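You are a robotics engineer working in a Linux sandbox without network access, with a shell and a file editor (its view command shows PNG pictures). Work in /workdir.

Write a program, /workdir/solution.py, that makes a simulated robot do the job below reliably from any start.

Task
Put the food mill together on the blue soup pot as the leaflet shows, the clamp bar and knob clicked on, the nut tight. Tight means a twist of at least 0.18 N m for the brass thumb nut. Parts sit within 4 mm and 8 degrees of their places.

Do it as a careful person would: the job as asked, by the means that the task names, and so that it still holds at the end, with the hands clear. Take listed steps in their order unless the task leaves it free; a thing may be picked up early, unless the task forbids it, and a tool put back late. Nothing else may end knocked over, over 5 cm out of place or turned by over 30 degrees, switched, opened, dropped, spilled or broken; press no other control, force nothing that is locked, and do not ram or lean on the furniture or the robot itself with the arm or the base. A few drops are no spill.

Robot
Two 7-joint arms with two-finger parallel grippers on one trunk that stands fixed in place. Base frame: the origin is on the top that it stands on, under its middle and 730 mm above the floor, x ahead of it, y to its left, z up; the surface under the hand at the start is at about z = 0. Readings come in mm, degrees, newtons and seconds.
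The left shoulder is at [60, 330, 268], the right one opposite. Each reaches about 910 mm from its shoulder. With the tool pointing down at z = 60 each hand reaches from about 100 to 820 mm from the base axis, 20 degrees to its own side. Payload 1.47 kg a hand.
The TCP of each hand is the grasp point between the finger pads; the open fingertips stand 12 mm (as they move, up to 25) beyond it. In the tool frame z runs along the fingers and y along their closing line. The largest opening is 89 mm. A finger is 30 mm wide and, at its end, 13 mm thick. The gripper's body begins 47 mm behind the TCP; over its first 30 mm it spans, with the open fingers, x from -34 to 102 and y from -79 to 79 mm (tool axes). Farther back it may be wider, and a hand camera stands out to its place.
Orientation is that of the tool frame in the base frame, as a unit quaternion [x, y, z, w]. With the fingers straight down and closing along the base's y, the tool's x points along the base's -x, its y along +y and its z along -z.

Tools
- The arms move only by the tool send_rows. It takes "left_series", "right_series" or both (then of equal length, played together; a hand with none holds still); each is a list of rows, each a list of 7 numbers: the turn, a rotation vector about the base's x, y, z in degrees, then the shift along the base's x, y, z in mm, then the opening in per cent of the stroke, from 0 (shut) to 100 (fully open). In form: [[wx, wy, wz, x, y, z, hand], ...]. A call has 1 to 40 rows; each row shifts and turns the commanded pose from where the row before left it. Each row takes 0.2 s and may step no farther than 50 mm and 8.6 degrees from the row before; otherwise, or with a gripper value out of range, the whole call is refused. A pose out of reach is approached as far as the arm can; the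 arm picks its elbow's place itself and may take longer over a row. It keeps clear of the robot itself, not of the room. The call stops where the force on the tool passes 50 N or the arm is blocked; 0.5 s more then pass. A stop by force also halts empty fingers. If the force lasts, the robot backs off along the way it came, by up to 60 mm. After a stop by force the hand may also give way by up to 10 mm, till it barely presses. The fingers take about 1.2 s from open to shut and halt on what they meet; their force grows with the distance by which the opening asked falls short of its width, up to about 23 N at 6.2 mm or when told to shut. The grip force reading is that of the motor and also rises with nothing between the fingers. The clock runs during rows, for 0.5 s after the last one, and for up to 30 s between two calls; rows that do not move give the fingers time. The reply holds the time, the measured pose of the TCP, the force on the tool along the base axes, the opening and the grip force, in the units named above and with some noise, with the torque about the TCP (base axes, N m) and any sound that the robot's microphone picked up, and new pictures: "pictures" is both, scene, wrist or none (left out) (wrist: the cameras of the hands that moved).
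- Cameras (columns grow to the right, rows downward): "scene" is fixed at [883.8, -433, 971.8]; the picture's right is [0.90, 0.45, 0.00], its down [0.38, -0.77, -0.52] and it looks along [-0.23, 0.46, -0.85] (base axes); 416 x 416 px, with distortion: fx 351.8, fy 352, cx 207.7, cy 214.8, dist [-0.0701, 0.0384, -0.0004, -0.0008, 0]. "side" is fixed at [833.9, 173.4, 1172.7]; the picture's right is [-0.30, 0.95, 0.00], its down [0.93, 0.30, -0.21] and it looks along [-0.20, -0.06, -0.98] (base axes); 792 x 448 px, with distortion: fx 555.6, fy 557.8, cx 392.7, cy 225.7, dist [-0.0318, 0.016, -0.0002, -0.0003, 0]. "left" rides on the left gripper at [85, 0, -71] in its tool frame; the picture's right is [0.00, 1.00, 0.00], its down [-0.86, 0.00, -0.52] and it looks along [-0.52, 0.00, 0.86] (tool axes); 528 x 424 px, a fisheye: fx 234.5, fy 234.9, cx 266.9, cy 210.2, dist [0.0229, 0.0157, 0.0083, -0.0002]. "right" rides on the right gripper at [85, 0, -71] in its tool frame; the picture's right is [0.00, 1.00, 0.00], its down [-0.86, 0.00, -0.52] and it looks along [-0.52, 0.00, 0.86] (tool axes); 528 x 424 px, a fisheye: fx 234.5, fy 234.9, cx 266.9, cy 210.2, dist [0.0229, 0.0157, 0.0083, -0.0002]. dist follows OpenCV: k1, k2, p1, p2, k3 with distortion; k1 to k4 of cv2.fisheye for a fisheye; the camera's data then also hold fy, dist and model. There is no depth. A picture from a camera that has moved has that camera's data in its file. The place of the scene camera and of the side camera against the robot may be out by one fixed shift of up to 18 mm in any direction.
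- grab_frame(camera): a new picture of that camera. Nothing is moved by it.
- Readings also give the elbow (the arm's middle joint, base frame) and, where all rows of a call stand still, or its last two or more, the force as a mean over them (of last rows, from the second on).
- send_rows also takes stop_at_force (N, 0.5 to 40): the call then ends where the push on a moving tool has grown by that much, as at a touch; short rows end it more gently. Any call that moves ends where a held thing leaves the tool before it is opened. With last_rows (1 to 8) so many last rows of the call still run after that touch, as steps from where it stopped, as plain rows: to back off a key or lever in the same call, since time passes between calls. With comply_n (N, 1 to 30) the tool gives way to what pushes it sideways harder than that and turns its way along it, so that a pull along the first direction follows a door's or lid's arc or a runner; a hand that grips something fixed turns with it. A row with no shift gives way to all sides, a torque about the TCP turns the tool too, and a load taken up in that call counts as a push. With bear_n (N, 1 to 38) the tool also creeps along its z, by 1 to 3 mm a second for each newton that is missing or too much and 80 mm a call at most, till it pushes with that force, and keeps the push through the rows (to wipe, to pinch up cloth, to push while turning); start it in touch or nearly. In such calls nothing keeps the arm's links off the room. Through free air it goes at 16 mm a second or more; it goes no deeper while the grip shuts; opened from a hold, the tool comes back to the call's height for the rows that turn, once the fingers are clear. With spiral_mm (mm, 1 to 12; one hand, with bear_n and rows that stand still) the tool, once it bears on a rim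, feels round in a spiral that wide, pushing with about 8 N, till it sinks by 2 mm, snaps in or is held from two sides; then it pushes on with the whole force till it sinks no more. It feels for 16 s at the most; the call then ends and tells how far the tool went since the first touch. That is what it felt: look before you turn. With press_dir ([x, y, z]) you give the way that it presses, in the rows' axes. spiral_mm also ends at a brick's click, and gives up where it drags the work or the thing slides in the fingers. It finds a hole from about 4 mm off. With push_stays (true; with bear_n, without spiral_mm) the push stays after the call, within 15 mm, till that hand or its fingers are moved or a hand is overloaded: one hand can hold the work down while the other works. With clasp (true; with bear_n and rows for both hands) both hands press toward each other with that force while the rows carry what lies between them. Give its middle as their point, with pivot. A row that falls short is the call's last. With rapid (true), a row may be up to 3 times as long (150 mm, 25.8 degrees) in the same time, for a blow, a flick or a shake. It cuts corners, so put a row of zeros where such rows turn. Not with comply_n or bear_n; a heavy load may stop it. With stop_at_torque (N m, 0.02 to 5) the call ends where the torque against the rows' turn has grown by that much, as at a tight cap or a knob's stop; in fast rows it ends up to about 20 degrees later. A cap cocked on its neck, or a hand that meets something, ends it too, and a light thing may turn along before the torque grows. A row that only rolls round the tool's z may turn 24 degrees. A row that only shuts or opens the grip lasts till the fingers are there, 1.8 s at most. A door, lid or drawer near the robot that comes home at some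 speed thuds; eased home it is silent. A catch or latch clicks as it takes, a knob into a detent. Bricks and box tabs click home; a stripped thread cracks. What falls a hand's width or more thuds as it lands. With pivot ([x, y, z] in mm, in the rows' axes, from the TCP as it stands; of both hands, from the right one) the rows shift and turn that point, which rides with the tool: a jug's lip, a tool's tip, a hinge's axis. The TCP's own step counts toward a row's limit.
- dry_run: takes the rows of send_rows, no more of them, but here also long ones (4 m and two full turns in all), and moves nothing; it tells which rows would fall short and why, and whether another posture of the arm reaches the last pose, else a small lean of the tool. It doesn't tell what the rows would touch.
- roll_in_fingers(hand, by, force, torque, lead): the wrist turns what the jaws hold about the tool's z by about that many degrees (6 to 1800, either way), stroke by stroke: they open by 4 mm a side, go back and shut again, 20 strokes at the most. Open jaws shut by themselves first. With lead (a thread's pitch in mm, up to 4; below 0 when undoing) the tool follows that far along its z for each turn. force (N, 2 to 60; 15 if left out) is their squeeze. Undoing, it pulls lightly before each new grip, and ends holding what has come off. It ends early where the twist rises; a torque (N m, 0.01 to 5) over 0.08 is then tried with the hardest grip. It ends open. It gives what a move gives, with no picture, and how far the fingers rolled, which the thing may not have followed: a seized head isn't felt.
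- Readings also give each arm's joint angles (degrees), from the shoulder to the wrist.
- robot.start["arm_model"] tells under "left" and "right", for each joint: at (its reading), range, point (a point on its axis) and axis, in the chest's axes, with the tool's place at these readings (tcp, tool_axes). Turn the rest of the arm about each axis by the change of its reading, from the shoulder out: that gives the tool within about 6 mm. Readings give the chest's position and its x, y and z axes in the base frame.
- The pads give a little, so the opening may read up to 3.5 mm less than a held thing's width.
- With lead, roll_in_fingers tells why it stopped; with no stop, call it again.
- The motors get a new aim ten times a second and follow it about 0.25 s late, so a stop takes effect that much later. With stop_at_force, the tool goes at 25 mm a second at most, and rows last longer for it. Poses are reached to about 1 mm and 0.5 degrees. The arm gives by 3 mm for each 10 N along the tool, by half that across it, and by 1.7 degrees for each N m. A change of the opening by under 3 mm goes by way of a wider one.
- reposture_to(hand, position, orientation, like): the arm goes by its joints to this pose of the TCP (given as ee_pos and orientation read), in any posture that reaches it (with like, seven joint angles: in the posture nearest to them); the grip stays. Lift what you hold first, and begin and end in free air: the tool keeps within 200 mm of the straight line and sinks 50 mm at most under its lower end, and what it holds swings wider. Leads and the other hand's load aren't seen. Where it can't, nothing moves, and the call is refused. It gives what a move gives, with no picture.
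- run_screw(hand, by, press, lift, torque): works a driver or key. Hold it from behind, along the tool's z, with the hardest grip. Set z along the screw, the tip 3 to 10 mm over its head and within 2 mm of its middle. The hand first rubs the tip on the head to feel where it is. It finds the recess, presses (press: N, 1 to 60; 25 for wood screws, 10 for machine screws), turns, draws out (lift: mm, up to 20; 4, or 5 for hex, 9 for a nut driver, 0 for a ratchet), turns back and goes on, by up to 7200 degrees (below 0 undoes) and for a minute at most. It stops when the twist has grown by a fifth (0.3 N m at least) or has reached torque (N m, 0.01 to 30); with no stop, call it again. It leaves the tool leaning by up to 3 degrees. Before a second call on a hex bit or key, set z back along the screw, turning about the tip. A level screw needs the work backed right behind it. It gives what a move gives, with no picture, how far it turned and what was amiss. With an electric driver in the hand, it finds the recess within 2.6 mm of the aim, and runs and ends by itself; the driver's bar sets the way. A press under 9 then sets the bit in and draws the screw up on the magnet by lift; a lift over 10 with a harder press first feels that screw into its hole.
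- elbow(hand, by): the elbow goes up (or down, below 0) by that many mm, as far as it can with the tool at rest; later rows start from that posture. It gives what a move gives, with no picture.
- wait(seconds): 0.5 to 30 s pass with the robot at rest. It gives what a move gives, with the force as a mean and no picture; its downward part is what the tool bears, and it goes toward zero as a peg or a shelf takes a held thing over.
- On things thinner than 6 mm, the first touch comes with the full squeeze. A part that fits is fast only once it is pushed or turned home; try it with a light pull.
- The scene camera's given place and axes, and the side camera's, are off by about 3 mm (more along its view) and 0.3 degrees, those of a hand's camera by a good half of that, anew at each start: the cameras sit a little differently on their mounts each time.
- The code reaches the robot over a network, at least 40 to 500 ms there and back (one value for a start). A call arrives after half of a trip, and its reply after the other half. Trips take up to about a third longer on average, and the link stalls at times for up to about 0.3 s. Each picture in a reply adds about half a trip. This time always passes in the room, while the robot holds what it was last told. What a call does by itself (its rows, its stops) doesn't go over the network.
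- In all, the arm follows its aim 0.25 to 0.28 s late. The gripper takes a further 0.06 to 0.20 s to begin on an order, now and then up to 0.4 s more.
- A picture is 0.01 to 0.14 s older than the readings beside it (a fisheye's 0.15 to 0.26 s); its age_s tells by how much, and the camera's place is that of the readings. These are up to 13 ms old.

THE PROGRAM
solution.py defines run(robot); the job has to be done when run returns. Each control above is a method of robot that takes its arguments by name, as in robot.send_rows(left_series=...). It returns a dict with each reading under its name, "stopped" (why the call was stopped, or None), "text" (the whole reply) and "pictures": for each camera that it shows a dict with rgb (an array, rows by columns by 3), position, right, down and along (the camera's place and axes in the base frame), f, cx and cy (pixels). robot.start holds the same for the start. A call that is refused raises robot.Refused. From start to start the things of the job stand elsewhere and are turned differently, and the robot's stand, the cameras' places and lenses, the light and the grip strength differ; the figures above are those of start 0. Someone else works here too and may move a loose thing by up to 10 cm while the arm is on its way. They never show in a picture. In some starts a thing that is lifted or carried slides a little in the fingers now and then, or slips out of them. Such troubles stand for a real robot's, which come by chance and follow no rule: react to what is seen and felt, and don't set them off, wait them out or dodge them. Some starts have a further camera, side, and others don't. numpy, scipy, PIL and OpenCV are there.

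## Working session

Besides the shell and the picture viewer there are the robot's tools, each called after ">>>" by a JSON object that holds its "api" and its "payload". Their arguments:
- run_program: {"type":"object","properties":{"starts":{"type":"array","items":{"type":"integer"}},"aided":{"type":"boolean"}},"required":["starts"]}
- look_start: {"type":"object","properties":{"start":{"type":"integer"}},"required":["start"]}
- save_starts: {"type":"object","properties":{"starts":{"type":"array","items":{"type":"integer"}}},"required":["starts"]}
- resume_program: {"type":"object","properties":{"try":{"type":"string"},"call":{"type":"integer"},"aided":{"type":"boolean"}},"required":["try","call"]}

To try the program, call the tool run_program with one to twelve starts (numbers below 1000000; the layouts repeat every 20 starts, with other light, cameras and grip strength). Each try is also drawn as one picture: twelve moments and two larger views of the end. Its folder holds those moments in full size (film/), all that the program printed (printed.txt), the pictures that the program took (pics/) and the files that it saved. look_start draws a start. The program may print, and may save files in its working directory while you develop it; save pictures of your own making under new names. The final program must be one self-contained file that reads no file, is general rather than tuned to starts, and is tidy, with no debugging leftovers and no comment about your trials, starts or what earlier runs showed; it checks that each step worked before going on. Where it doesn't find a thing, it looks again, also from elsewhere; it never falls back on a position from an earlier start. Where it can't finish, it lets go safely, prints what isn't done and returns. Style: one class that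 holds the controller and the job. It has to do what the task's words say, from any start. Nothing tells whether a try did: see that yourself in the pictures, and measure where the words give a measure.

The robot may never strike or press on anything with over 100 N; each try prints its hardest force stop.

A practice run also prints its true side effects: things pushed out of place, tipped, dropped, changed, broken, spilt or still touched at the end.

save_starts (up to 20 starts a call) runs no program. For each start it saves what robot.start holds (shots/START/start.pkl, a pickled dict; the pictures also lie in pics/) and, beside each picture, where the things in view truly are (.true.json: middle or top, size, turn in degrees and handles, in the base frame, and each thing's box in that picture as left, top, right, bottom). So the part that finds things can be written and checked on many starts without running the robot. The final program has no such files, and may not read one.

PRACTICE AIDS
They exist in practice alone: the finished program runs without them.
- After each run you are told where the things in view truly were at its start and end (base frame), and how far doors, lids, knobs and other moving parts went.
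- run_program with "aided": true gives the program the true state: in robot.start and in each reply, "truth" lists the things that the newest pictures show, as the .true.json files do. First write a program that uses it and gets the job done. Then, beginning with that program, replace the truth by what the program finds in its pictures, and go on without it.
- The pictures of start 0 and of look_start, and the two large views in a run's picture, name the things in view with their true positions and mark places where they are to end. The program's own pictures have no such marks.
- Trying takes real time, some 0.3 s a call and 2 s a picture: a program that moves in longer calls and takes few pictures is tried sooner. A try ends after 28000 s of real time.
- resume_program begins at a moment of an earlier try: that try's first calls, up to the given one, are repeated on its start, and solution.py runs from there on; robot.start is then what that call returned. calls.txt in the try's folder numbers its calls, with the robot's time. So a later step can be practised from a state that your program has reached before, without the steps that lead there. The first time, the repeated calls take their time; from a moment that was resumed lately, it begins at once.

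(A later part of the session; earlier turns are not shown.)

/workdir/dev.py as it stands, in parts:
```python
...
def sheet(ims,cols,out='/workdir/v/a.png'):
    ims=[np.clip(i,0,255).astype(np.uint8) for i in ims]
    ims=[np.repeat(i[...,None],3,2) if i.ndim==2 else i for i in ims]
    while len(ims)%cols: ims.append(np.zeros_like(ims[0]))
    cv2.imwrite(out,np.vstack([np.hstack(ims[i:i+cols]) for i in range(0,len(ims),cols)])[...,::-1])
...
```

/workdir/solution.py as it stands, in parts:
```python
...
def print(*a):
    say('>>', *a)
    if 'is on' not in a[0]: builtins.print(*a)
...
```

View /workdir/v/a.png

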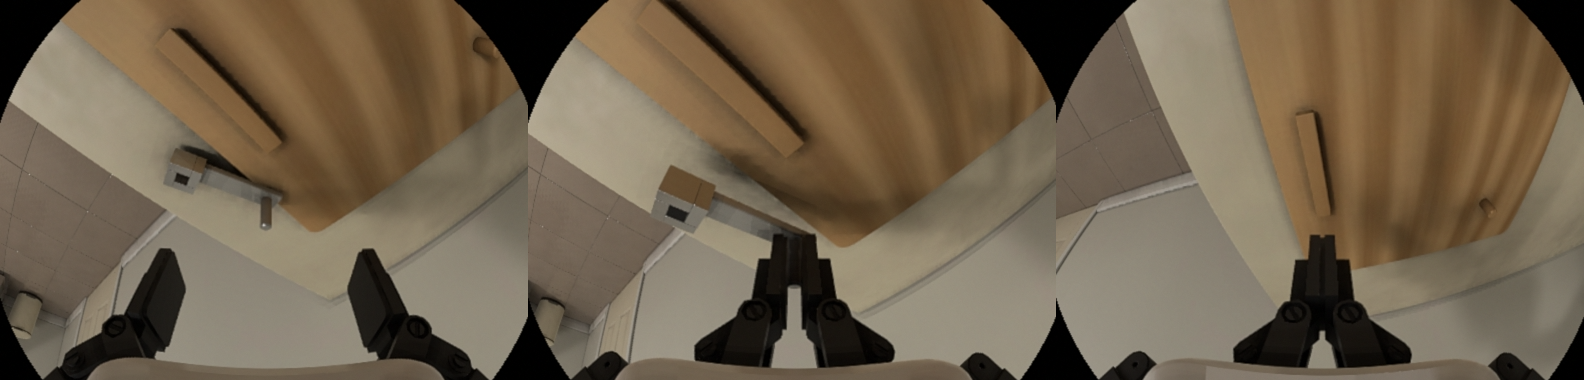

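```bash
cd /workdir; python - <<'EOF'
from dev import *
ims=[]
for n in ('022','028','033','052','057','062'):
    j=json.load(open(f'runs/039_start86/pics/{n}_right.json')); print(n,np.round(j['position']), {k:v for k,v in j.items() if 'time' in k})
    ims.append(cv2.imread(f'runs/039_start86/pics/{n}_right.png')[:360,:,::-1])
sheet(ims,3)
EOF
grep -n 'draw_near' -A16 runs/039_start86/solution.py | sed -n 1,22p; grep -h 'MOVED' runs/03[0-7]*/trace.txt | head -20 | cut -c1-120
```

```text
022 [663. -98. 301.] {}
028 [721.  -2. 305.] {}
033 [611.   7. 300.] {}
052 [662. -97. 301.] {}
057 [723.  -3. 304.] {}
062 [611.   8. 301.] {}
1706:    def draw_near(self):
1707-        """Take a pot that stands too far off by its rim, and draw it nearer."""
1708-        for _ in range(3):
1709-            if not (self.pull().any() and self.track(self.look_over(self.poses["pot"])) and self.pull().any()):
1710-                return
1711-            pot, step = self.poses["pot"], self.pull()
1712-            hand, grasp = self.from_above(carry(pot, Z * 88) + 68.7 * unit(step), heading(step) + 90)
1713-            held = self.close_at(hand, grasp, 24) and 1 < self.gap(hand) < 8
1714-            if held:
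1715-                self.move(hand, shift(*step) @ self.aims[hand], 4, stop_at_force=20)
1716-                self.poses["pot"] = shift(*(self.tool(hand) - grasp)[:2, 3]) @ pot
1717-            self.let_go(hand, 24)
1718-            if held:
1719-                return
1720-
1721-    def shut_in(self, name):
1722-        """Whether a part lies so near the pot that the fingers won't get at it beside the mill."""
--
1932:        self.draw_near()
1933-        for name in PARTS:
1934-            self.put_on(name)
1935-            self.built.append(name)
245s #117    MOVED pot [608.0, 64.0, 45.0] [632.0, 98.0, 45.0] 0
356s #175    MOVED pot [632.0, 98.0, 45.0] [618.0, 75.0, 45.0] 0
443s #229    MOVED crank [703.0, 277.0, 15.0] [698.0, 234.0, 15.0] 0
444s #230    MOVED crank [698.0, 234.0, 15.0] [695.0, 207.0, 15.0] 0
273s #121    MOVED pot [670.0, -30.0, 45.0] [634.0, -6.0, 45.0] 0
392s #175    MOVED pot [634.0, -6.0, 45.0] [660.0, -18.0, 45.0] 0
11s #9    MOVED leaflet [205.0, 33.0, 133.0] [216.0, 34.0, 133.0] 0
13s #10    MOVED leaflet [216.0, 34.0, 133.0] [228.0, 31.0, 133.0] 0
16s #11    MOVED leaflet [228.0, 31.0, 133.0] [268.0, 9.0, 133.0] 0
20s #13    MOVED leaflet [268.0, 9.0, 133.0] [274.0, 5.0, 133.0] 0
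22s #14    MOVED leaflet [274.0, 5.0, 133.0] [285.0, -5.0, 133.0] 0
31s #22    MOVED leaflet [285.0, -5.0, 133.0] [299.0, -18.0, 133.0] 0
141s #64    MOVED leaflet [299.0, -18.0, 133.0] [274.0, 21.0, 133.0] 0
508s #261    MOVED crank [649.0, 79.0, 21.0] [618.0, 40.0, 15.0] 0
376s #183    MOVED crank [679.0, 8.0, 15.0] [680.0, 61.0, 15.0] 0
448s #198    MOVED crank [458.0, 124.0, 15.0] [528.0, 100.0, 15.0] 0
342s #158    MOVED bar [700.0, 167.0, 16.0] [699.0, 113.0, 16.0] 0
347s #161    MOVED bar [700.0, 113.0, 16.0] [711.0, 115.0, 16.0] 0
314s #116    MOVED spring [682.0, -393.0, 10.0] [694.0, -428.0, 10.0] 90
317s #117    MOVED spring [694.0, -428.0, 10.0] [705.0, -458.0, 10.0] 90
```

View /workdir/v/a.png

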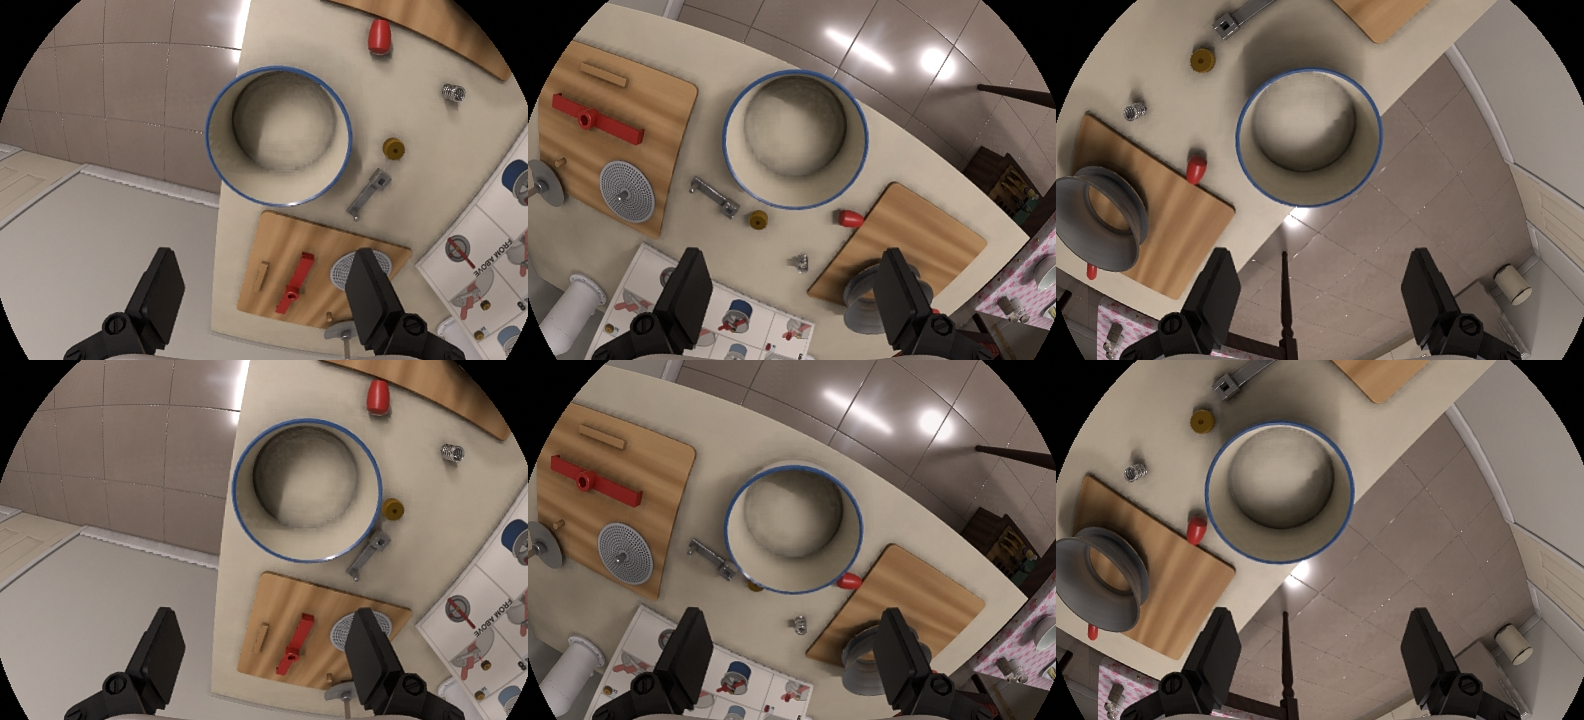

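```bash
cd /workdir; ls; wc -l src/*; cat mk.sh; cat ed.py; cat debug.py; free -m
```

```text
cal.pkl
cal2.pkl
cal3.pkl
cam.py
debug.py
dev.py
e1.py
e10.py
e11.py
e12.py
e13.py
e14.py
e15.py
e16.py
e17.py
e18.py
e19.py
e2.py
e20.py
e21.py
e22.py
e23.py
e24.py
e25.py
e26.py
e27.py
e28.py
e29.py
e3.py
e4.py
e5.py
e6.py
e7.py
e8.py
e9.py
ed.py
ev.sh
exp.py
exp1.py
exp10.py
exp11.py
exp12.py
exp13.py
exp14.py
exp15.py
exp16.py
exp2.py
exp3.py
exp4.py
exp5.py
exp6.py
exp7.py
exp8.py
exp9.py
lg.sh
lib0.py
lib1.py
mk.sh
old
pics
runs
sheet.py
shots
solution.py
src
start0
t1.py
t10.py
t11.py
t12.py
t13.py
t14.py
t15.py
t16.py
t17.py
t18.py
t19.py
t2.py
t20.py
t21.py
t22.py
t23.py
t24.py
t25.py
t26.py
t27.py
t28.py
t29.py
t3.py
t30.py
t31.py
t32.py
t33.py
t34.py
t35.py
t36.py
t37.py
t38.py
t39.py
t4.py
t40.py
t41.py
t42.py
t43.py
t44.py
t45.py
t46.py
t47.py
t48.py
t49.py
t5.py
t50.py
t51.py
t52.py
t53.py
t54.py
t55.py
t56.py
t57.py
t58.py
t59.py
t6.py
t60.py
t61.py
t62.py
t63.py
t64.py
t65.py
t66.py
t67.py
t68.py
t69.py
t7.py
t70.py
t8.py
t9.py
trace.txt
v
worlds
   246 src/a_geometry.py
    89 src/b_models.py
   289 src/c_vision.py
   349 src/d_planning.py
  1001 src/e_job.py
  1974 total
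cat src/*.py $1 > solution.py
def sub(f,a,b):
    import glob
    f=glob.glob(f'/workdir/src/{f}_*.py')[0]
    s=open(f).read(); assert s.count(a)==1,(f,a,s.count(a)); open(f,'w').write(s.replace(a,b))


import pickle, time, traceback, builtins
np.set_printoptions(precision=1, suppress=True, linewidth=200)
LOG = SimpleNamespace(calls=0, looks=[], truth={}, job=None, f=open('trace.txt', 'w'), wall=999, j1=999, elbows=0, notes=[], leaf=None)
def desc(T): return f"{T[:3,3]} y{yaw_of(T):.1f} t{tilt_of(T):.1f}"
def say(*a): builtins.print(f"{LOG.job.reading['time_s']:.0f}s #{LOG.calls}", *a, file=LOG.f, flush=True)
def print(*a):
    say('>>', *a)
    if 'is on' not in a[0]: builtins.print(*a)
def versus(name, pose):
    t = LOG.truth.get(name)
    if not t or pose is None: return ''
    return f"[err {carry(pose, MODELS[name].middle) - t['centre']} y{t['yaw']:.0f} t{t['tilt']}]"
def wrapm(name, after):
    f = getattr(FoodMillJob, name)
    def g(self, *a, **k):
        LOG.job = self
        r = f(self, *a, **k); after(self, r, *a, **k); return r
    setattr(FoodMillJob, name, g)
def _note(s, r, reply):
    LOG.calls += 1
    for t in reply.get('truth') or []:
        key = {'arm': 'crank'}.get(t['name'].split()[-1], t['name'].split()[-1]); old = LOG.truth.get(key); LOG.truth[key] = t
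        if old and key not in ('board', 'shaker') and not (s.load and s.load.name == key) and key not in s.built[1:] and np.abs(np.subtract(old['centre'], t['centre'])).max() > 4 and key != getattr(LOG, 'last', 0):
            say('   MOVED', key, old['centre'], t['centre'], t['tilt'])
    if s.load: LOG.last = s.load.name
    if s.counter is not None: LOG.wall = min(LOG.wall, s.counter[1, 3] + 603 - reply['left_elbow'][1])
    LOG.j1 = min(LOG.j1, reply['left_joint angles'][0])
    for l in reply['text'].split('\n'):
        if 'so far' in l and l not in LOG.notes: LOG.notes.append(l); say('   !!', l[:200], np.round(s.joints('left')), np.round(s.joints('right')))
        if not l.startswith(("time_s", "left_", "right_", "chest")) and not l.endswith("as far as the arm can: row 1") and not l.startswith(("fingers rolled", "strokes", "stopped: the twist")) and 'allow a turn' not in l and 'so far' not in l and 'as much as was asked' not in l: say('   !', l[:230])
wrapm('note', _note)
def _shots(s, r, hands):
    for hand, p, tool, gap in r:
        LOG.looks.append(dict(call=LOG.calls, hand=hand, png=cv2.imencode('.png', p['rgb'])[1], pic={k: v for k, v in p.items() if k != 'rgb'}, tool=tool, gap=gap,
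                              poses=dict(s.poses), built=list(s.built), load=s.load and dict(vars(s.load)), truth=dict(LOG.truth), ruled=list(s.false_sightings),
                              tools={h: s.tool(h) for h in HANDS}))
wrapm('shots', _shots)
wrapm('search', lambda s, r, name, views, around=None, floor=4: say('search', name, f'{r[1]:.2f}', floor > 50 and floor or '', r[0] is not None and desc(r[0]), versus(name, r[0])) if around is not None or s.built else None)
wrapm('approach', lambda s, p, name: say('APPROACH', name, p and f"{p.hand} final={p.final} cost {p.cost:.1f} w{p.width} gap {p.gap} grip {p.grip[:3,3]} pitch {angle_between(p.grip[:3,2],-Z):.0f} goalyaw {yaw_of(p.goal):.0f} j {np.round(s.reading[p.hand+'_joint angles']).astype(int)}"))
wrapm('pick_up', lambda s, r, p: say('pick_up', r, 'gap', s.gap(p.hand)))
_mg = FoodMillJob.measure_grip
def mg(s, view):
    g = s.load.grip; r = _mg(s, view); d = inverse(s.load.grip) @ g
    say('  grip', r, 'moved(tool)', (inverse(s.load.grip) - inverse(g))[:3, 3], rotation_of(d), LOG.scores, 'gap', s.gap(s.load.hand), versus(s.load.name, s.held_pose())); return r
FoodMillJob.measure_grip = mg
_fe, _ft = fit_edges, fit_together
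def fit_together(things, *a, **k):
    r = _ft(things, *a, **k); LOG.score = r[1]; LOG.scores = getattr(LOG, 'scores', [])[-3:] + [round(r[1], 2)]; return r
_tr = FoodMillJob.track
def tr(s, views):
    p = s.poses['pot']; r = _tr(s, views)
    say('  track', r, LOG.scores[-1:], (s.poses['pot'] - p)[:3, 3], versus('pot', s.poses['pot'])); return r
FoodMillJob.track = tr
wrapm('measure', lambda s, r, name, views: say('  measure', name, r, LOG.scores[-3:] if name in ('paddle', 'crank') else LOG.scores[-1:], desc(s.poses[name]), versus(name, s.poses[name])))
_mv = FoodMillJob.move
def mv(s, hand, pose, step=20, **k):
    r = _mv(s, hand, pose, step, **k)
    if 'stop_at_force' in k and (not r or apart(s.tool(hand), pose) > 2.5):
        say('    guarded', r, 'left', (s.tool(hand) - pose)[:3, 3], 'F', s.reading[hand + '_wrist_force'], s.load and 'part ' + desc(s.held_pose()))
    return r
FoodMillJob.move = mv
wrapm('lower', lambda s, r, stations: say('lower', r, desc(s.held_pose()), 'aim', desc(stations[-1])))
wrapm('sits_right', lambda s, r, name, views: say('SITS', name, r, LOG.scores[-2:], desc(s.poses[name]), 'off', (inverse(s.seat(name, 0)) @ s.poses[name])[:3, 3], versus(name, s.poses[name])))
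wrapm('survey', lambda s, r, *a: say('survey', a))
wrapm('set_down', lambda s, r, *a: say('set down'))
wrapm('hold_crank', lambda s, r, p: say('HOLD', r, p.holder, f'{p.cost:.1f}', 'gap', s.gap(p.holder), np.round(s.joints(p.holder))))
wrapm('turn_nut', lambda s, r, hand, grasp, by: say('turn_nut', by, r, 'holder F', s.reading[s.crank_holder + '_wrist_force']))
_run = run
def run(robot):
    try:
        _run(robot)
    except Exception:
        builtins.print(traceback.format_exc()[-500:]); say(traceback.format_exc())
    j = LOG.job
    say('END', j.built, f'cpu {time.process_time():.0f} elbow-wall {LOG.wall:.0f} j1 {LOG.j1} steps {LOG.elbows}')
    pickle.dump(dict(looks=LOG.looks, mounts=j.mounts, chromas=j.chromas, counter=j.counter, fixtures=[p for _, p in j.fixtures], poses=j.poses), open('log.pkl', 'wb'))
def _insp(s, r):
    t = LOG.truth
    say('INSPECT', -s.off_centre('hopper')[:2], -s.off_centre('crank')[:2], f'{r:.1f}', *(['true', np.subtract(t['pot']['centre'], t['disc']['centre'])[:2] if 'disc' in t else '', 'nut', np.subtract(t['pot']['centre'], t['nut']['centre'])[:2], [t[k]['yaw'] for k in ('hopper', 'paddle', 'crank')]] if t else []))
wrapm('inspect', _insp)

_se = FoodMillJob.steer_elbow
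def se(s, hand, poses):
    c, j = LOG.calls, s.joints(hand); _se(s, hand, poses)
    if LOG.calls > c: LOG.elbows += LOG.calls - c; say('    steer', hand, LOG.calls - c, np.round(j), '->', np.round(s.joints(hand)))
FoodMillJob.steer_elbow = se
wrapm('shut_in', lambda s, r, name: r and say('SHUT IN', name))
wrapm('slide_mill', lambda s, r, step: say('SLID', step, desc(s.poses['hopper']), desc(s.poses['pot']), versus('pot', s.poses['pot']), LOG.truth.get('pot', {}).get('centre'), LOG.truth.get('hopper', {}).get('yaw')))
wrapm('measure_blade', lambda s, r, views: say('  blade', f"{yaw_of(s.poses['paddle']):.1f}", versus('paddle', s.poses['paddle'])))

def rel():
    t = LOG.truth
    if not t: return ''
    return f"p{t['paddle']['yaw']:.0f} c-p{wrap(t['crank']['yaw']-t['paddle']['yaw']):+.0f} n-p{wrap(t['nut']['yaw']-t['paddle']['yaw']):+.0f} nz{t['nut']['centre'][2]} cz{t['crank']['centre'][2]} ct{t['crank']['tilt']} pt{t['paddle']['tilt']} h{t['hopper']['yaw']}"
_tn = FoodMillJob.turn_nut
def tn(s, hand, grasp, by):
    say('NUT before', rel()); return _tn(s, hand, grasp, by)
FoodMillJob.turn_nut = tn
wrapm('screw_down', lambda s, r, plan: say('NUT done', r, rel()))
wrapm('true_up', lambda s, r: say('NUT end', rel()))
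wrapm('draw_near', lambda s, r: say('DRAWN', desc(s.poses['pot']), s.pull()))
               total        used        free      shared  buff/cache   available
Mem:            3987         413        3292          13         532        3573
Swap:              0           0           0
```

```bash
cd /workdir; cat src/e_job*
```

```text
# ------------------------------------------------------------------------------------------ job

FLAT, FREE, STANDING = (8, 8, 0.01, 0.01, 0.01, 3), (6, 6, 6, 12, 12, 12), (2, 2, 2, 0.01, 0.01, 3)
FAINT, GLIMPSED, SEEN = 0.18, 0.25, 0.35
SURVEY = (((570, 130), (470, -400)), ((470, 290), (570, -230)), ((570, 450), (470, -60)))
PRESS_SPOTS = {"bar": ((38, 0, 15.6), (-38, 0, 15.6)), "knob": ((0, 0, 38),)}
BAR_SEAT, NUT_SEAT = shift(z=60.2), shift(z=14.2)
LEEWAY = {"hopper": 9, "bar": 5, "knob": 5, "spring": 33}
TWIST, LEAST_TWIST, THREAD, STROKE, NUT_DOWN, FORK = 0.35, 0.25, 1.0, 165, 181.5, 12
POT_PLAY, SHAFT_PLAY, EASY_REACH = 4.5, 1.5, 645


class FoodMillJob:
    """Drives the two arms and builds the mill. A step that can't be done raises RuntimeError."""

    def __init__(self, robot):
        self.robot, self.reading = robot, robot.start
        self.arms = {hand: arm_of(robot.start, hand) for hand in HANDS}
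        self.aims = {hand: self.tool(hand) for hand in HANDS}
        self.opening = dict.fromkeys(HANDS, 100.0)
        self.catches = 0
        self.mounts, self.chromas = {}, {}
        self.counter, self.wall, self.fixtures = None, math.inf, []
        self.poses, self.false_sightings, self.failed_grasps, self.slip_places = {}, [], [], []
        self.hopper_costs, self.pot_place = [], None
        self.load, self.crank_holder = None, None
        self.built, self.nut_tight = [], False

    # ---- the arms

    def tool(self, hand):
        pose = shift(*self.reading[f"{hand}_ee_pos"])
        pose[:3, :3] = Rotation.from_quat(self.reading[f"{hand}_orientation"]).as_matrix()
        return pose

    def gap(self, hand):
        return self.reading[f"{hand}_finger_gap"]

    def joints(self, hand):
        return np.array(self.reading[f"{hand}_joint angles"])

    def bones(self, hand):
        return skeleton(self.arms[hand], self.joints(hand)).bones

    def reach(self, hand, point):
        return math.dist(self.arms[hand].shoulder[:2], point[:2])

    def note(self, reply):
        """Keep a reply's readings, and count the catches heard to snap in or pop out; tells whether the call ran to its end."""
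        self.reading = reply
        heard = " ".join(re.findall(r"heard: (.*)", reply["text"]))
        self.catches += len(re.findall("snap|click", heard)) - heard.count("pop")
        return not reply["stopped"]

    def follow(self, paths, step=20, **options):
        """Move hands through their lists of poses; tells whether they got to the end.

        The joints stop a little off their aim at random, so only half of a small miss is made good by the next move.
        """
        series = {hand: rows_through([self.aims[hand], *poses], step) for hand, poses in paths.items()}
        count = max(1, *map(len, series.values()))
        series = {f"{hand}_series": [[*row, self.opening[hand]] for row in rows + [[0] * 6] * (count - len(rows))]
                  for hand, rows in series.items()}
        done = all(self.note(self.robot.send_rows(**{key: rows[i:i + 40] for key, rows in series.items()}, **options))
                   for i in range(0, count, 40))
        for hand, poses in paths.items():
            tool = self.tool(hand)
            if not done or apart(tool, [self.aims[hand], *poses][-1]) > 3.5:
                self.aims[hand] = tool
            elif poses:
                self.aims[hand] = midway(poses[-1], tool)
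        return done

    def move(self, hand, pose, step=20, **options):
        return self.follow({hand: [pose]}, step, **options)

    def set_gap(self, hand, gap):
        self.opening[hand] = float(min(100, gap / 0.89))
        self.follow({hand: []})

    def steer_elbow(self, hand, poses):
        """With the tool at rest, swing an elbow to where the arm gets through the coming poses clear of everything."""
        aim = self.aims[hand]
        steps = elbow_swing(self.arms[hand], self.joints(hand), [aim, *poses], self.heights(), self.bones(OTHER[hand]))
        with contextlib.suppress(self.robot.Refused):
            for angles in steps:
                done = self.note(self.robot.reposture_to(hand=hand, position=aim[:3, 3].tolist(), like=angles.tolist(),
                                                         orientation=Rotation.from_matrix(aim[:3, :3]).as_quat().tolist()))
                self.aims[hand] = self.tool(hand)
                if not done:
                    return

    def outline(self, hand):
        """Points of the gripper and its load in the tool's frame."""
        gap = 2 * round(max(self.gap(hand), self.opening[hand] * 0.89) / 2)
        points = [gripper(gap, gap).skin]
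        if self.load and self.load.hand == hand:
            points.append(carry(inverse(self.load.grip), thinned(MODELS[self.load.name].skin, 600)))
        return np.vstack(points)

    def travel(self, hand, goal, raised=False, onward=()):
        """Go to a pose over everything in the way; with raised, end as far above it as that takes.

        The elbow is steered to suit a short advance from there, and the onward poses after that.
        """
        arm, points, step = self.arms[hand], self.outline(hand), 20 if self.load else 32
        heights, onward = widened(self.heights(), 16) + 14, [goal @ shift(z=50), *onward]
        if raised:
            goal = drawn_in(arm, lifted(arm, goal, points, heights))
        if apart(self.tool(hand), goal) > 130:
            heights = np.maximum(heights, terrain(self.things(*self.built)).max() + 14)
            if self.crank_holder:
                holder = np.vstack([self.bones(OTHER[hand]), carry(self.tool(OTHER[hand]), between(Z * -132, Z * -72, 20))])
                heights = np.maximum(heights, widened(terrain([(SimpleNamespace(skin=holder), shift(z=110))]), 80))
        for _ in range(2):
            poses = route(arm, self.aims[hand], arm.side * self.joints(hand)[6], goal, points, heights, step)
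            legs = np.array_split(poses, math.ceil(len(poses) * step / 180))
            for leg in legs:
                self.steer_elbow(hand, [*leg[::-2][::-1], *(onward if leg is legs[-1] else ())])
                before = self.aims[hand]
                if not self.follow({hand: list(leg)}, 1.4 * step):
                    break
            else:
                return
            if self.load and not self.holds():
                return
            self.move(hand, before, 12)
            heights = widened(heights, 10) + 30
        raise RuntimeError(f"the {hand} arm's way is blocked")

    def park(self, hand):
        """Take a hand to its own side of the counter."""
        side = HANDS[hand]
        home = level((420, self.counter[1, 3] + 420 * side, 340), 90 * side) @ DOWN
        if apart(self.tool(hand), home) > 20:
            self.opening[hand] = 100.0
            self.travel(hand, home)

    def from_above(self, point, yaw):
        """The hand and the pose that best come straight down to a point, closing across a yaw; the other hand makes way."""
        heights = self.heights()
        hand, pose = min(((hand, level(point, yaw + half) @ DOWN) for hand in HANDS for half in (0, 180)),
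                         key=lambda way: min(strain(self.arms[way[0]], way[1], 0, heights), 50) + self.reach(way[0], point) / 100)
        self.park(OTHER[hand])
        return hand, pose

    # ---- the cameras

    def shots(self, hands):
        self.follow({hand: [] for hand in hands}, pictures="wrist")
        return [(hand, self.reading["pictures"][hand], self.tool(hand), self.gap(hand)) for hand in hands]

    def view_of(self, hand, picture, tool, gap):
        return add_colours(make_view(picture, tool, self.mounts[hand], gap), self.chromas[hand])

    def look(self, hand):
        view = self.view_of(*self.shots([hand])[0])
        if self.crank_holder:
            view.covers.append((gripper(FORK, FORK), self.tool(self.crank_holder)))
        return view

    def look_from(self, hand, *poses):
        """Views from these poses, each swung about the point before the fingers as far as the arm needs."""
        views, arm, heights = [], self.arms[hand], self.heights()
        for pose in poses:
            point = carry(pose, Z * 70)
            swung = {angle: shift(*point) @ turn(unit(np.cross(Z, arm.shoulder - point)) * angle) @ shift(*-point) @ pose
                     for angle in (0, 8, 16, 26, 38, -10, -20, -32)}
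            angle = min(swung, key=lambda angle: min(strain(arm, swung[angle], 0, heights), 50) + abs(angle) / 5)
            self.travel(hand, swung[angle], raised=True)
            views.append(self.look(hand))
        return views

    def calibrate(self, shots):
        for hand in HANDS:
            own = [shot[1:] for shot in shots if shot[0] == hand]
            self.mounts[hand] = find_mount([picture for picture, _, _ in own])
            self.chromas[hand] = counter_chroma([make_view(picture, tool, self.mounts[hand], gap)
                                                 for picture, tool, gap in own])

    def survey(self, nearer=0):
        """Views of the whole counter from both hands, from places that are nearer to the robot by so much."""
        if self.counter is not None:
            for hand in HANDS:
                self.park(hand)
        shots = self.shots(HANDS)
        for places in SURVEY:
            goals = {hand: level((x - nearer, y, 290 + nearer / 3), 90 * side) @ DOWN
                     for (hand, side), (x, y) in zip(HANDS.items(), places)}
            for hand, goal in goals.items():
                self.steer_elbow(hand, [midway(self.aims[hand], goal), goal])
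            self.follow({hand: [goal] for hand, goal in goals.items()}, 48)
            shots += self.shots(HANDS)
        if not self.mounts:
            self.calibrate(shots)
        return [self.view_of(*shot) for shot in shots]

    def look_over(self, place, height=235):
        """Views down on a place from three sides."""
        over = np.r_[place[:2, 3], height]
        hand = min(HANDS, key=lambda hand: self.reach(hand, over))
        self.park(OTHER[hand])
        self.opening[hand] = 100.0
        return self.look_from(hand, *[level(over, heading(over - self.arms[hand].shoulder) + yaw) @ DOWN @ shift(-25)
                                      for yaw in (75, 180, 285)])

    def beside(self, hand, tool, offset):
        """The tool pose moved along its closing line, to the side that suits the arm."""
        heights = self.heights()

        def cost(share):
            pose = tool @ shift(y=offset * share)
            return (min(strain(self.arms[hand], pose, 0, heights), 50) + apart(pose, self.tool(hand)) / 300
                    - min(headroom(heights, carry(pose, self.outline(hand))), 20) / 10 - 30 * abs(share))
        return tool @ shift(y=offset * min((1, -1, 0.5, -0.5, 0), key=cost))

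    # ---- what is where

    def things(self, *without):
        held = self.load.name if self.load else None
        return [(MODELS[name], pose) for name, pose in self.poses.items() if name != held and name not in without]

    def heights(self, *without):
        return terrain(self.fixtures + self.things(*without), self.wall)

    def on_counter(self, points, margin):
        x, y, _ = carry(inverse(self.counter), points).T
        return (x < -margin) & (abs(y) < 603 - margin)

    def map_counter(self, views):
        """Find the counter, the leaflet and the boards; tells whether all were there."""
        def match(name, window, floor=0):
            model = MODELS[name]
            return refine(model, guesses(model, views, window, floor, self.fixtures[:1], 5), views, FLAT, self.fixtures[:1])

        self.fixtures = []
        counter, score = match("counter", ((420, 640), (-300, 300)))
        if score < GLIMPSED:
            return False
        front, middle = counter[:2, 3]
        for name, window, floor in (("leaflet", ((60, 380), (-400, 450)), 2.3), ("board", ((200, front), (middle, middle + 600)), 0),
                                    ("board", ((200, front), (middle - 600, middle)), 0)):
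            pose, score = match(name, window, floor)
            if score < GLIMPSED:
                return False
            self.fixtures.append((MODELS[name], pose))
        ways = [board @ turn(Z * yaw) for _, board in self.fixtures[1:] for yaw in (0, 180)]
        self.fixtures.append((MODELS["fittings"], refine(MODELS["fittings"], ways, views, (1, 1, 0.1, 0.01, 0.01, 0.1))[0]))
        self.counter, self.wall = counter, middle + 585
        leaflet = carry(self.fixtures[0][1], MODELS["leaflet"].points)
        for arm in self.arms.values():
            arm.ridge = leaflet[leaflet[:, 2] > 190]
        return True

    def search(self, name, views, around=None, floor=4):
        """Look for a thing that lies at a floor's height, near a point or all over the counter; gives its pose and score."""
        model, others = MODELS[name], self.fixtures[:1] + self.things(name)
        front, middle = self.counter[:2, 3]
        window = ((150, front + 20), (middle - 603, middle + 603)) if around is None else [(at - 135, at + 135) for at in around[:2]]
        false = [(model, pose) for other, pose in self.false_sightings if other == name][:-1]
        taken = terrain([(thing, shift(z=20) @ pose) for thing, pose in self.things(name, *self.built) + false])

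        def free(points):
            return self.on_counter(points, -5) & (taken[cells(points)] == 0)

        def plausible(pose):
            skin = carry(pose, model.skin)
            if self.built and np.linalg.norm(skin.mean(axis=0)[:2] - self.poses["pot"][:2, 3]) < 85 and skin[:, 2].min() > 24:
                return skin[:, 2].min() < 190 and looks_like(name, pose, views, others)
            return free(skin).mean() > 0.55 and -9 < skin[:, 2].min() < 24

        poses = guesses(model, views, window, floor, others, 10, free) + ([self.poses[name]] if name in self.poses else [])
        if floor > 50:
            poses.append(self.seat(name, self.yaws(name)[0]))
        pose, score = refine(model, poses, views, FREE, others, plausible)
        if score and name == "knob":
            other_way = refine(model, [pose @ END_FOR_END[name]], views, FREE, others, plausible)
            pose, score = other_way if other_way[1] > score else (pose, score)
        if score and name == "spring":
            pose = self.settle_spring(pose if tilt_of(pose) < 90 else pose @ END_FOR_END[name], views, others)
        elif score and tilt_of(pose) < 14:
            upright, upright_score = refine(model, [levelled(pose, model.middle)], views, STANDING, others)
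            pose = upright if upright_score > 0.93 * score else pose
        if score and name == "nut" and angle_between(pose[:3, 2], self.poses.get(name, pose)[:3, 2]) > 120:
            pose = pose @ END_FOR_END[name]
        return pose, score

    def settle_spring(self, pose, views, others):
        """The coils mislead a free fit: fit a spring that is near enough to it as standing or lying flat on its floor."""
        model, tilt = MODELS["spring"], 90 * round(tilt_of(pose) / 90)
< truncated lines 293-691 >
... part up and put it on the mill, or down for a better grasp; tells whether it is now in its place."""
        if self.in_place(name) and self.sits_right(name, self.look_over(self.poses["pot"])):
            return True
        plan, catches = self.approach(name), self.catches
        if not plan or not self.pick_up(plan):
            return False
        if not plan.final or not self.fit_on():
            self.set_down(plan.pose if plan.final else plan.goal)
            return False
        self.release()
        tool = self.tool(plan.hand)
        views = self.look_from(plan.hand, tool, self.beside(plan.hand, tool, 60))
        return name in self.poses and (self.sits_right(name, views) or self.catches > catches)

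    def secure(self):
        """Press the bar or the knob home with shut fingertips while a catch of theirs doesn't hold."""
        names = [name for name in self.built if name in PRESS_SPOTS]
        for name, spot in 2 * [(name, spot) for name in names[::-1] for spot in PRESS_SPOTS[name]]:
            if self.catches < len(names):
                views = self.look_over(self.poses["pot"])
                self.track(views)
                self.measure(name, views)
                hand, touch = self.from_above(carry(self.poses[name], spot) + Z * fingertip(0), yaw_of(self.poses[name]))
                self.set_gap(hand, 0)
                self.travel(hand, shift(z=25) @ touch)
                self.move(hand, shift(z=-4) @ touch, 4, stop_at_force=3)
                self.press(hand, len(names))
                self.move(hand, shift(z=50) @ touch, 12)
        if self.catches < len(names):
            raise RuntimeError(f"the {' or the '.join(names)} won't click home")

    def graspable(self, name, heights):
        pose = squared(name, self.poses[name])
        return self.best_move(name, pose, [(0, pose)], 50, heights=heights).cost < math.inf

    def pull(self):
        """The step that brings a pot within reach for the work over it, and yet leaves it near its place."""
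        pot = self.poses["pot"][:3, 3]
        way = min(((arm.shoulder - pot) * (1, 1, 0) for arm in self.arms.values()), key=np.linalg.norm)
        excess = np.linalg.norm(way) - EASY_REACH
        return unit(way) * min(excess, 32) * (excess > 15)

    def draw_near(self):
        """Take a pot that stands too far off by its rim, and draw it nearer."""
        for _ in range(3):
            if not (self.pull().any() and self.track(self.look_over(self.poses["pot"])) and self.pull().any()):
                return
            pot, step = self.poses["pot"], self.pull()
            hand, grasp = self.from_above(carry(pot, Z * 88) + 68.7 * unit(step), heading(step) + 90)
            held = self.close_at(hand, grasp, 24) and 1 < self.gap(hand) < 8
            if held:
                self.move(hand, shift(*step) @ self.aims[hand], 4, stop_at_force=20)
                self.poses["pot"] = shift(*(self.tool(hand) - grasp)[:2, 3]) @ pot
            self.let_go(hand, 24)
            if held:
                return

    def shut_in(self, name):
        """Whether a part lies so near the pot that the fingers won't get at it beside the mill."""
        pot, order = shift(*self.pull()) @ self.poses["pot"], list(PARTS)
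        heights = np.maximum(self.heights(*order[:order.index(name) + 1]), terrain([(MILL, pot)]))
        return apart(self.poses[name], pot) < 170 and not self.graspable(name, heights)

    def make_room(self):
        """Lay aside the parts that the mill would shut in."""
        for name in 2 * list(PARTS)[1:]:
            if name in self.poses and self.shut_in(name):
                with contextlib.suppress(RuntimeError):
                    plan = self.approach(name)
                    if plan and self.pick_up(plan):
                        self.set_down(plan.goal)
                if self.load:
                    self.set_down(self.load.pose)

    def slide_mill(self, step):
        """Take the hopper by its rim and push the mill, with the pot, along the counter."""
        plan = plan_push(self.poses["hopper"], step, self.arms, self.heights("hopper"))
        if plan.cost == math.inf:
            raise RuntimeError("the mill can't be pushed")
        hand = plan.hand
        self.park(OTHER[hand])
        if self.close_at(hand, plan.grasp, 22) and 2 < self.gap(hand) < 10:
            before = self.tool(hand)
            self.move(hand, shift(*step) @ self.aims[hand], 4, stop_at_force=15)
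            for name in self.built[1:]:
                self.poses[name] = shift(*(self.tool(hand) - before)[:2, 3]) @ self.poses[name]
            self.follow_pot()
        self.let_go(hand, 22)
        self.track(self.look_over(self.poses["pot"]))
        self.follow_pot()

    def make_way(self, name):
        """Push the mill away from a part if that has come to lie too close to it for the fingers."""
        pot, rest = self.poses["pot"], self.heights(name, *self.built)
        away = (pot[:3, 3] - carry(self.poses[name], MODELS[name].middle)) * (1, 1, 0)
        if not 72 < np.linalg.norm(away) < 230 or self.graspable(name, self.heights(name)):
            return
        mill = [(MODELS[each], self.poses[each]) for each in self.built]
        skin, wide = np.vstack([carry(at, model.skin) for model, at in mill]), widened(rest, 10)
        for length, swerve in itertools.product((55, 85, 120), (0, 25, -25, 50, -50, 75, -75)):
            step = carry(turn(Z * (heading(away) + swerve)), X * length)
            heights = np.maximum(rest, terrain([(model, shift(*step) @ at) for model, at in mill]))
            if (self.on_counter(carry(pot, step), 100) and min(headroom(wide, skin + step * share) for share in (0.5, 1)) > -2
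                    and self.graspable(name, heights)):
                self.pot_place = pot if self.pot_place is None else self.pot_place
                self.slide_mill(step)
                return

    def bring_back(self):
        """Push a mill that has made way back to where the pot stood."""
        for _ in range(3):
            if self.pot_place is not None and apart(self.poses["pot"], self.pot_place) > 15:
                self.slide_mill((self.pot_place - self.poses["pot"])[:3, 3] * (1, 1, 0))
        self.pot_place = None

    def put_on(self, name):
        setbacks = 0
        for _ in range(12):
            self.find(name)
            try:
                if self.attempt(name):
                    return
            except RuntimeError:
                setbacks += 1
                if setbacks == 3:
                    raise
                if self.load:
                    self.set_down(self.load.pose)
                elif "hopper" in self.built and name in self.poses:
                    self.make_way(name)
                self.poses.pop(name, None)
        raise RuntimeError(f"the {name} won't go in its place")

    # ---- the nut

    def hold_crank(self, plan):
        """Take the crank's pin between one hand's fingers; tells whether it is there."""
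        hand = plan.holder
        self.park(plan.turner)
        self.opening[hand] = 36 / 0.89
        self.travel(hand, plan.hold @ shift(z=-60))
        if self.move(hand, plan.hold @ shift(z=-8), 5, stop_at_force=3) and self.move(hand, plan.hold, 3, stop_at_force=3):
            self.set_gap(hand, 0)
        self.crank_holder = hand
        return 4 < self.gap(hand) < FORK

    def ease_crank(self):
        """Let the pin settle and keep it in a loose fork: the crank droops on its shaft, and the nut has to draw it level."""
        for gap in (FORK + 8, FORK):
            self.set_gap(self.crank_holder, gap)

    def free_crank(self):
        hand, self.crank_holder = self.crank_holder, None
        self.let_go(hand, 36)

    def reach_nut(self, hand, grasp, roll=0):
        """Lower the open fingers round the nut, ready for a roll of so many degrees; tells whether they got there."""
        self.set_gap(hand, 42)
        self.travel(hand, shift(z=25) @ grasp, onward=[grasp @ turn(Z * roll * share) for share in np.linspace(0.2, 1, 5)])
        if self.move(hand, shift(z=6) @ grasp, 5, stop_at_force=3):
            self.move(hand, grasp, 2, stop_at_force=3)
        return apart(self.tool(hand), grasp) < 3

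    def turn_nut(self, hand, grasp, by):
        """Roll the nut in the fingers; gives how far they rolled until the twist rose, or None if it didn't."""
        rolled = None
        if self.reach_nut(hand, grasp, math.copysign(STROKE, by)):
            self.note(self.robot.roll_in_fingers(hand=hand, by=by, force=15, torque=TWIST, lead=math.copysign(THREAD, by)))
            self.aims[hand] = self.tool(hand)
            slipped_at = re.search(r"slip, at about (\d+\.\d+)", self.reading["text"])
            if "twist at the wrist rose" in self.reading["text"]:
                rolled = self.reading["fingers rolled"]
            elif slipped_at and float(slipped_at[1]) >= LEAST_TWIST:
                rolled = 0
        self.let_go(hand, 42, 25)
        return rolled

    def screw_down(self, plan):
        """Turn the nut until it is seen to be down and has twice met the twist; tells whether it came to that."""
        hand, twists = plan.turner, [None, None]
        for _ in range(10):
            over = placed(plan.twist, carry(self.poses["nut"], Z * 73))
            self.opening[hand] = 100.0
            self.ease_crank()
            views = self.look_from(hand, over @ turn(Z * 80), over)
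            if not self.track(views) or not self.measure("nut", views):
                return False
            self.follow_pot()
            stuck, down = None not in twists[-2:], self.poses["nut"][2, 3] < NUT_DOWN
            if stuck and down and twists[-1] < 60:
                self.nut_tight = True
                self.poses["crank"] = level(self.poses["nut"][:3, 3], yaw_of(self.poses["crank"])) @ inverse(NUT_SEAT)
                self.measure("crank", views)
                return True
            cocked = stuck and not down
            twist = self.turn_nut(hand, placed(plan.twist, carry(self.poses["nut"], Z * 28)), -180 if cocked else 720)
            twists.append(None if cocked else twist)
        return False

    def tighten(self):
        """Turn the nut tight with one hand while the other keeps the crank and its shaft from turning along."""
        wide, failed = widened(terrain(self.fixtures), 30), []
        while len(failed) < 4:
            plan = plan_tightening(self.poses["crank"], self.arms, self.heights(), wide, failed)
            if plan.cost == math.inf:
                break
            tight = self.hold_crank(plan) and self.screw_down(plan)
            self.free_crank()
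            if tight:
                return
            failed.append(plan)
            views = self.look_over(self.poses["pot"])
            self.track(views)
            for name in ("crank", "nut"):
                self.measure(name, views)
        raise RuntimeError("the nut won't come tight")

    # ---- the whole job

    def inspect(self):
        """Measure the finished mill; gives the shaft's turn to where the leaflet has it."""
        for height in (255, 285, 315):
            views = self.look_over(self.poses["pot"], height)
            if not (self.track(views) and self.measure("bar", views) and self.measure("crank", views)):
                continue
            crank = self.poses["crank"]
            self.poses["knob"] = crank @ PARTS["knob"].seat
            self.poses["paddle"] = level((*crank[:2, 3], seat_height("paddle")), yaw_of(crank))
            if self.measure("knob", views):
                self.measure_blade(views)
                self.follow_pot()
                return np.mean([wrap(self.yaws("paddle")[0] - yaw_of(self.poses[name])) for name in ("paddle", "crank")])
        raise RuntimeError("the finished mill can't be made out")

    def true_up(self):
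        """Take the mill by its tight nut, slide it to the middle of the pot and set the crank square.

        The closing fingers turn the nut a little, by the same each time, which the next turn allows for.
        """
        astray, allowance = self.inspect(), 0
        for _ in range(4):
            if self.centred(1.8) and abs(astray) < 2.5:
                break
            hand, grasp = self.from_above(carry(self.poses["nut"], Z * 28), yaw_of(self.poses["crank"]))
            if self.reach_nut(hand, grasp):
                self.set_gap(hand, 0)
                goal = level((*self.poses["pot"][:2, 3], grasp[2, 3]), yaw_of(grasp @ DOWN) + astray + allowance) @ DOWN
                self.move(hand, shift(*unit(self.off_centre("hopper")) * -SHAFT_PLAY) @ goal, 2, stop_at_force=12)
                self.move(hand, goal, 2, stop_at_force=12)
                self.poses["crank"] = self.poses["crank"] @ turn(Z * astray)
            self.let_go(hand, 42, 25)
            astray = self.inspect()
            allowance += astray
        bar = inverse(self.poses["hopper"]) @ self.poses["bar"]
        if not self.centred(3.5) or abs(astray) > 5 or apart(bar, BAR_SEAT) > 3.5 or not self.in_place("knob"):
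            raise RuntimeError("the mill doesn't sit true on the pot")

    def build(self):
        for nearer in (0, 120, -90):
            views = self.survey(nearer)
            if self.map_counter(views):
                break
        else:
            raise RuntimeError("the counter can't be made out")
        self.take_stock(views)
        self.find("pot")
        self.built.append("pot")
        self.make_room()
        self.draw_near()
        for name in PARTS:
            self.put_on(name)
            self.built.append(name)
            self.failed_grasps, self.slip_places = [], []
            self.secure()
            print(f"The {name} is on.")
            self.bring_back()
            if name == "nut":
                self.tighten()
                print("The nut is tight.")
        self.true_up()
        self.secure()

    def finish(self):
        """Put down what is held and take both hands away."""
        regardless = contextlib.suppress(RuntimeError, self.robot.Refused)
        with regardless:
            if self.load:
                self.set_down(self.load.pose)
        with regardless:
            if self.load:
                self.release()
            if self.crank_holder:
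                self.free_crank()
        for hand in HANDS:
            with regardless:
                self.park(hand)

    def run(self):
        try:
            self.build()
            print("The food mill is put together.")
        except (RuntimeError, self.robot.Refused) as error:
            undone = [f"putting the {name} on" for name in PARTS if name not in self.built]
            undone += ["tightening the nut"] * (not self.nut_tight) + ["setting the mill true"]
            print(f"Stopped: {error}. Not done: {', '.join(undone)}.")
        if self.counter is not None:
            self.finish()


def run(robot):
    FoodMillJob(robot).run()
```

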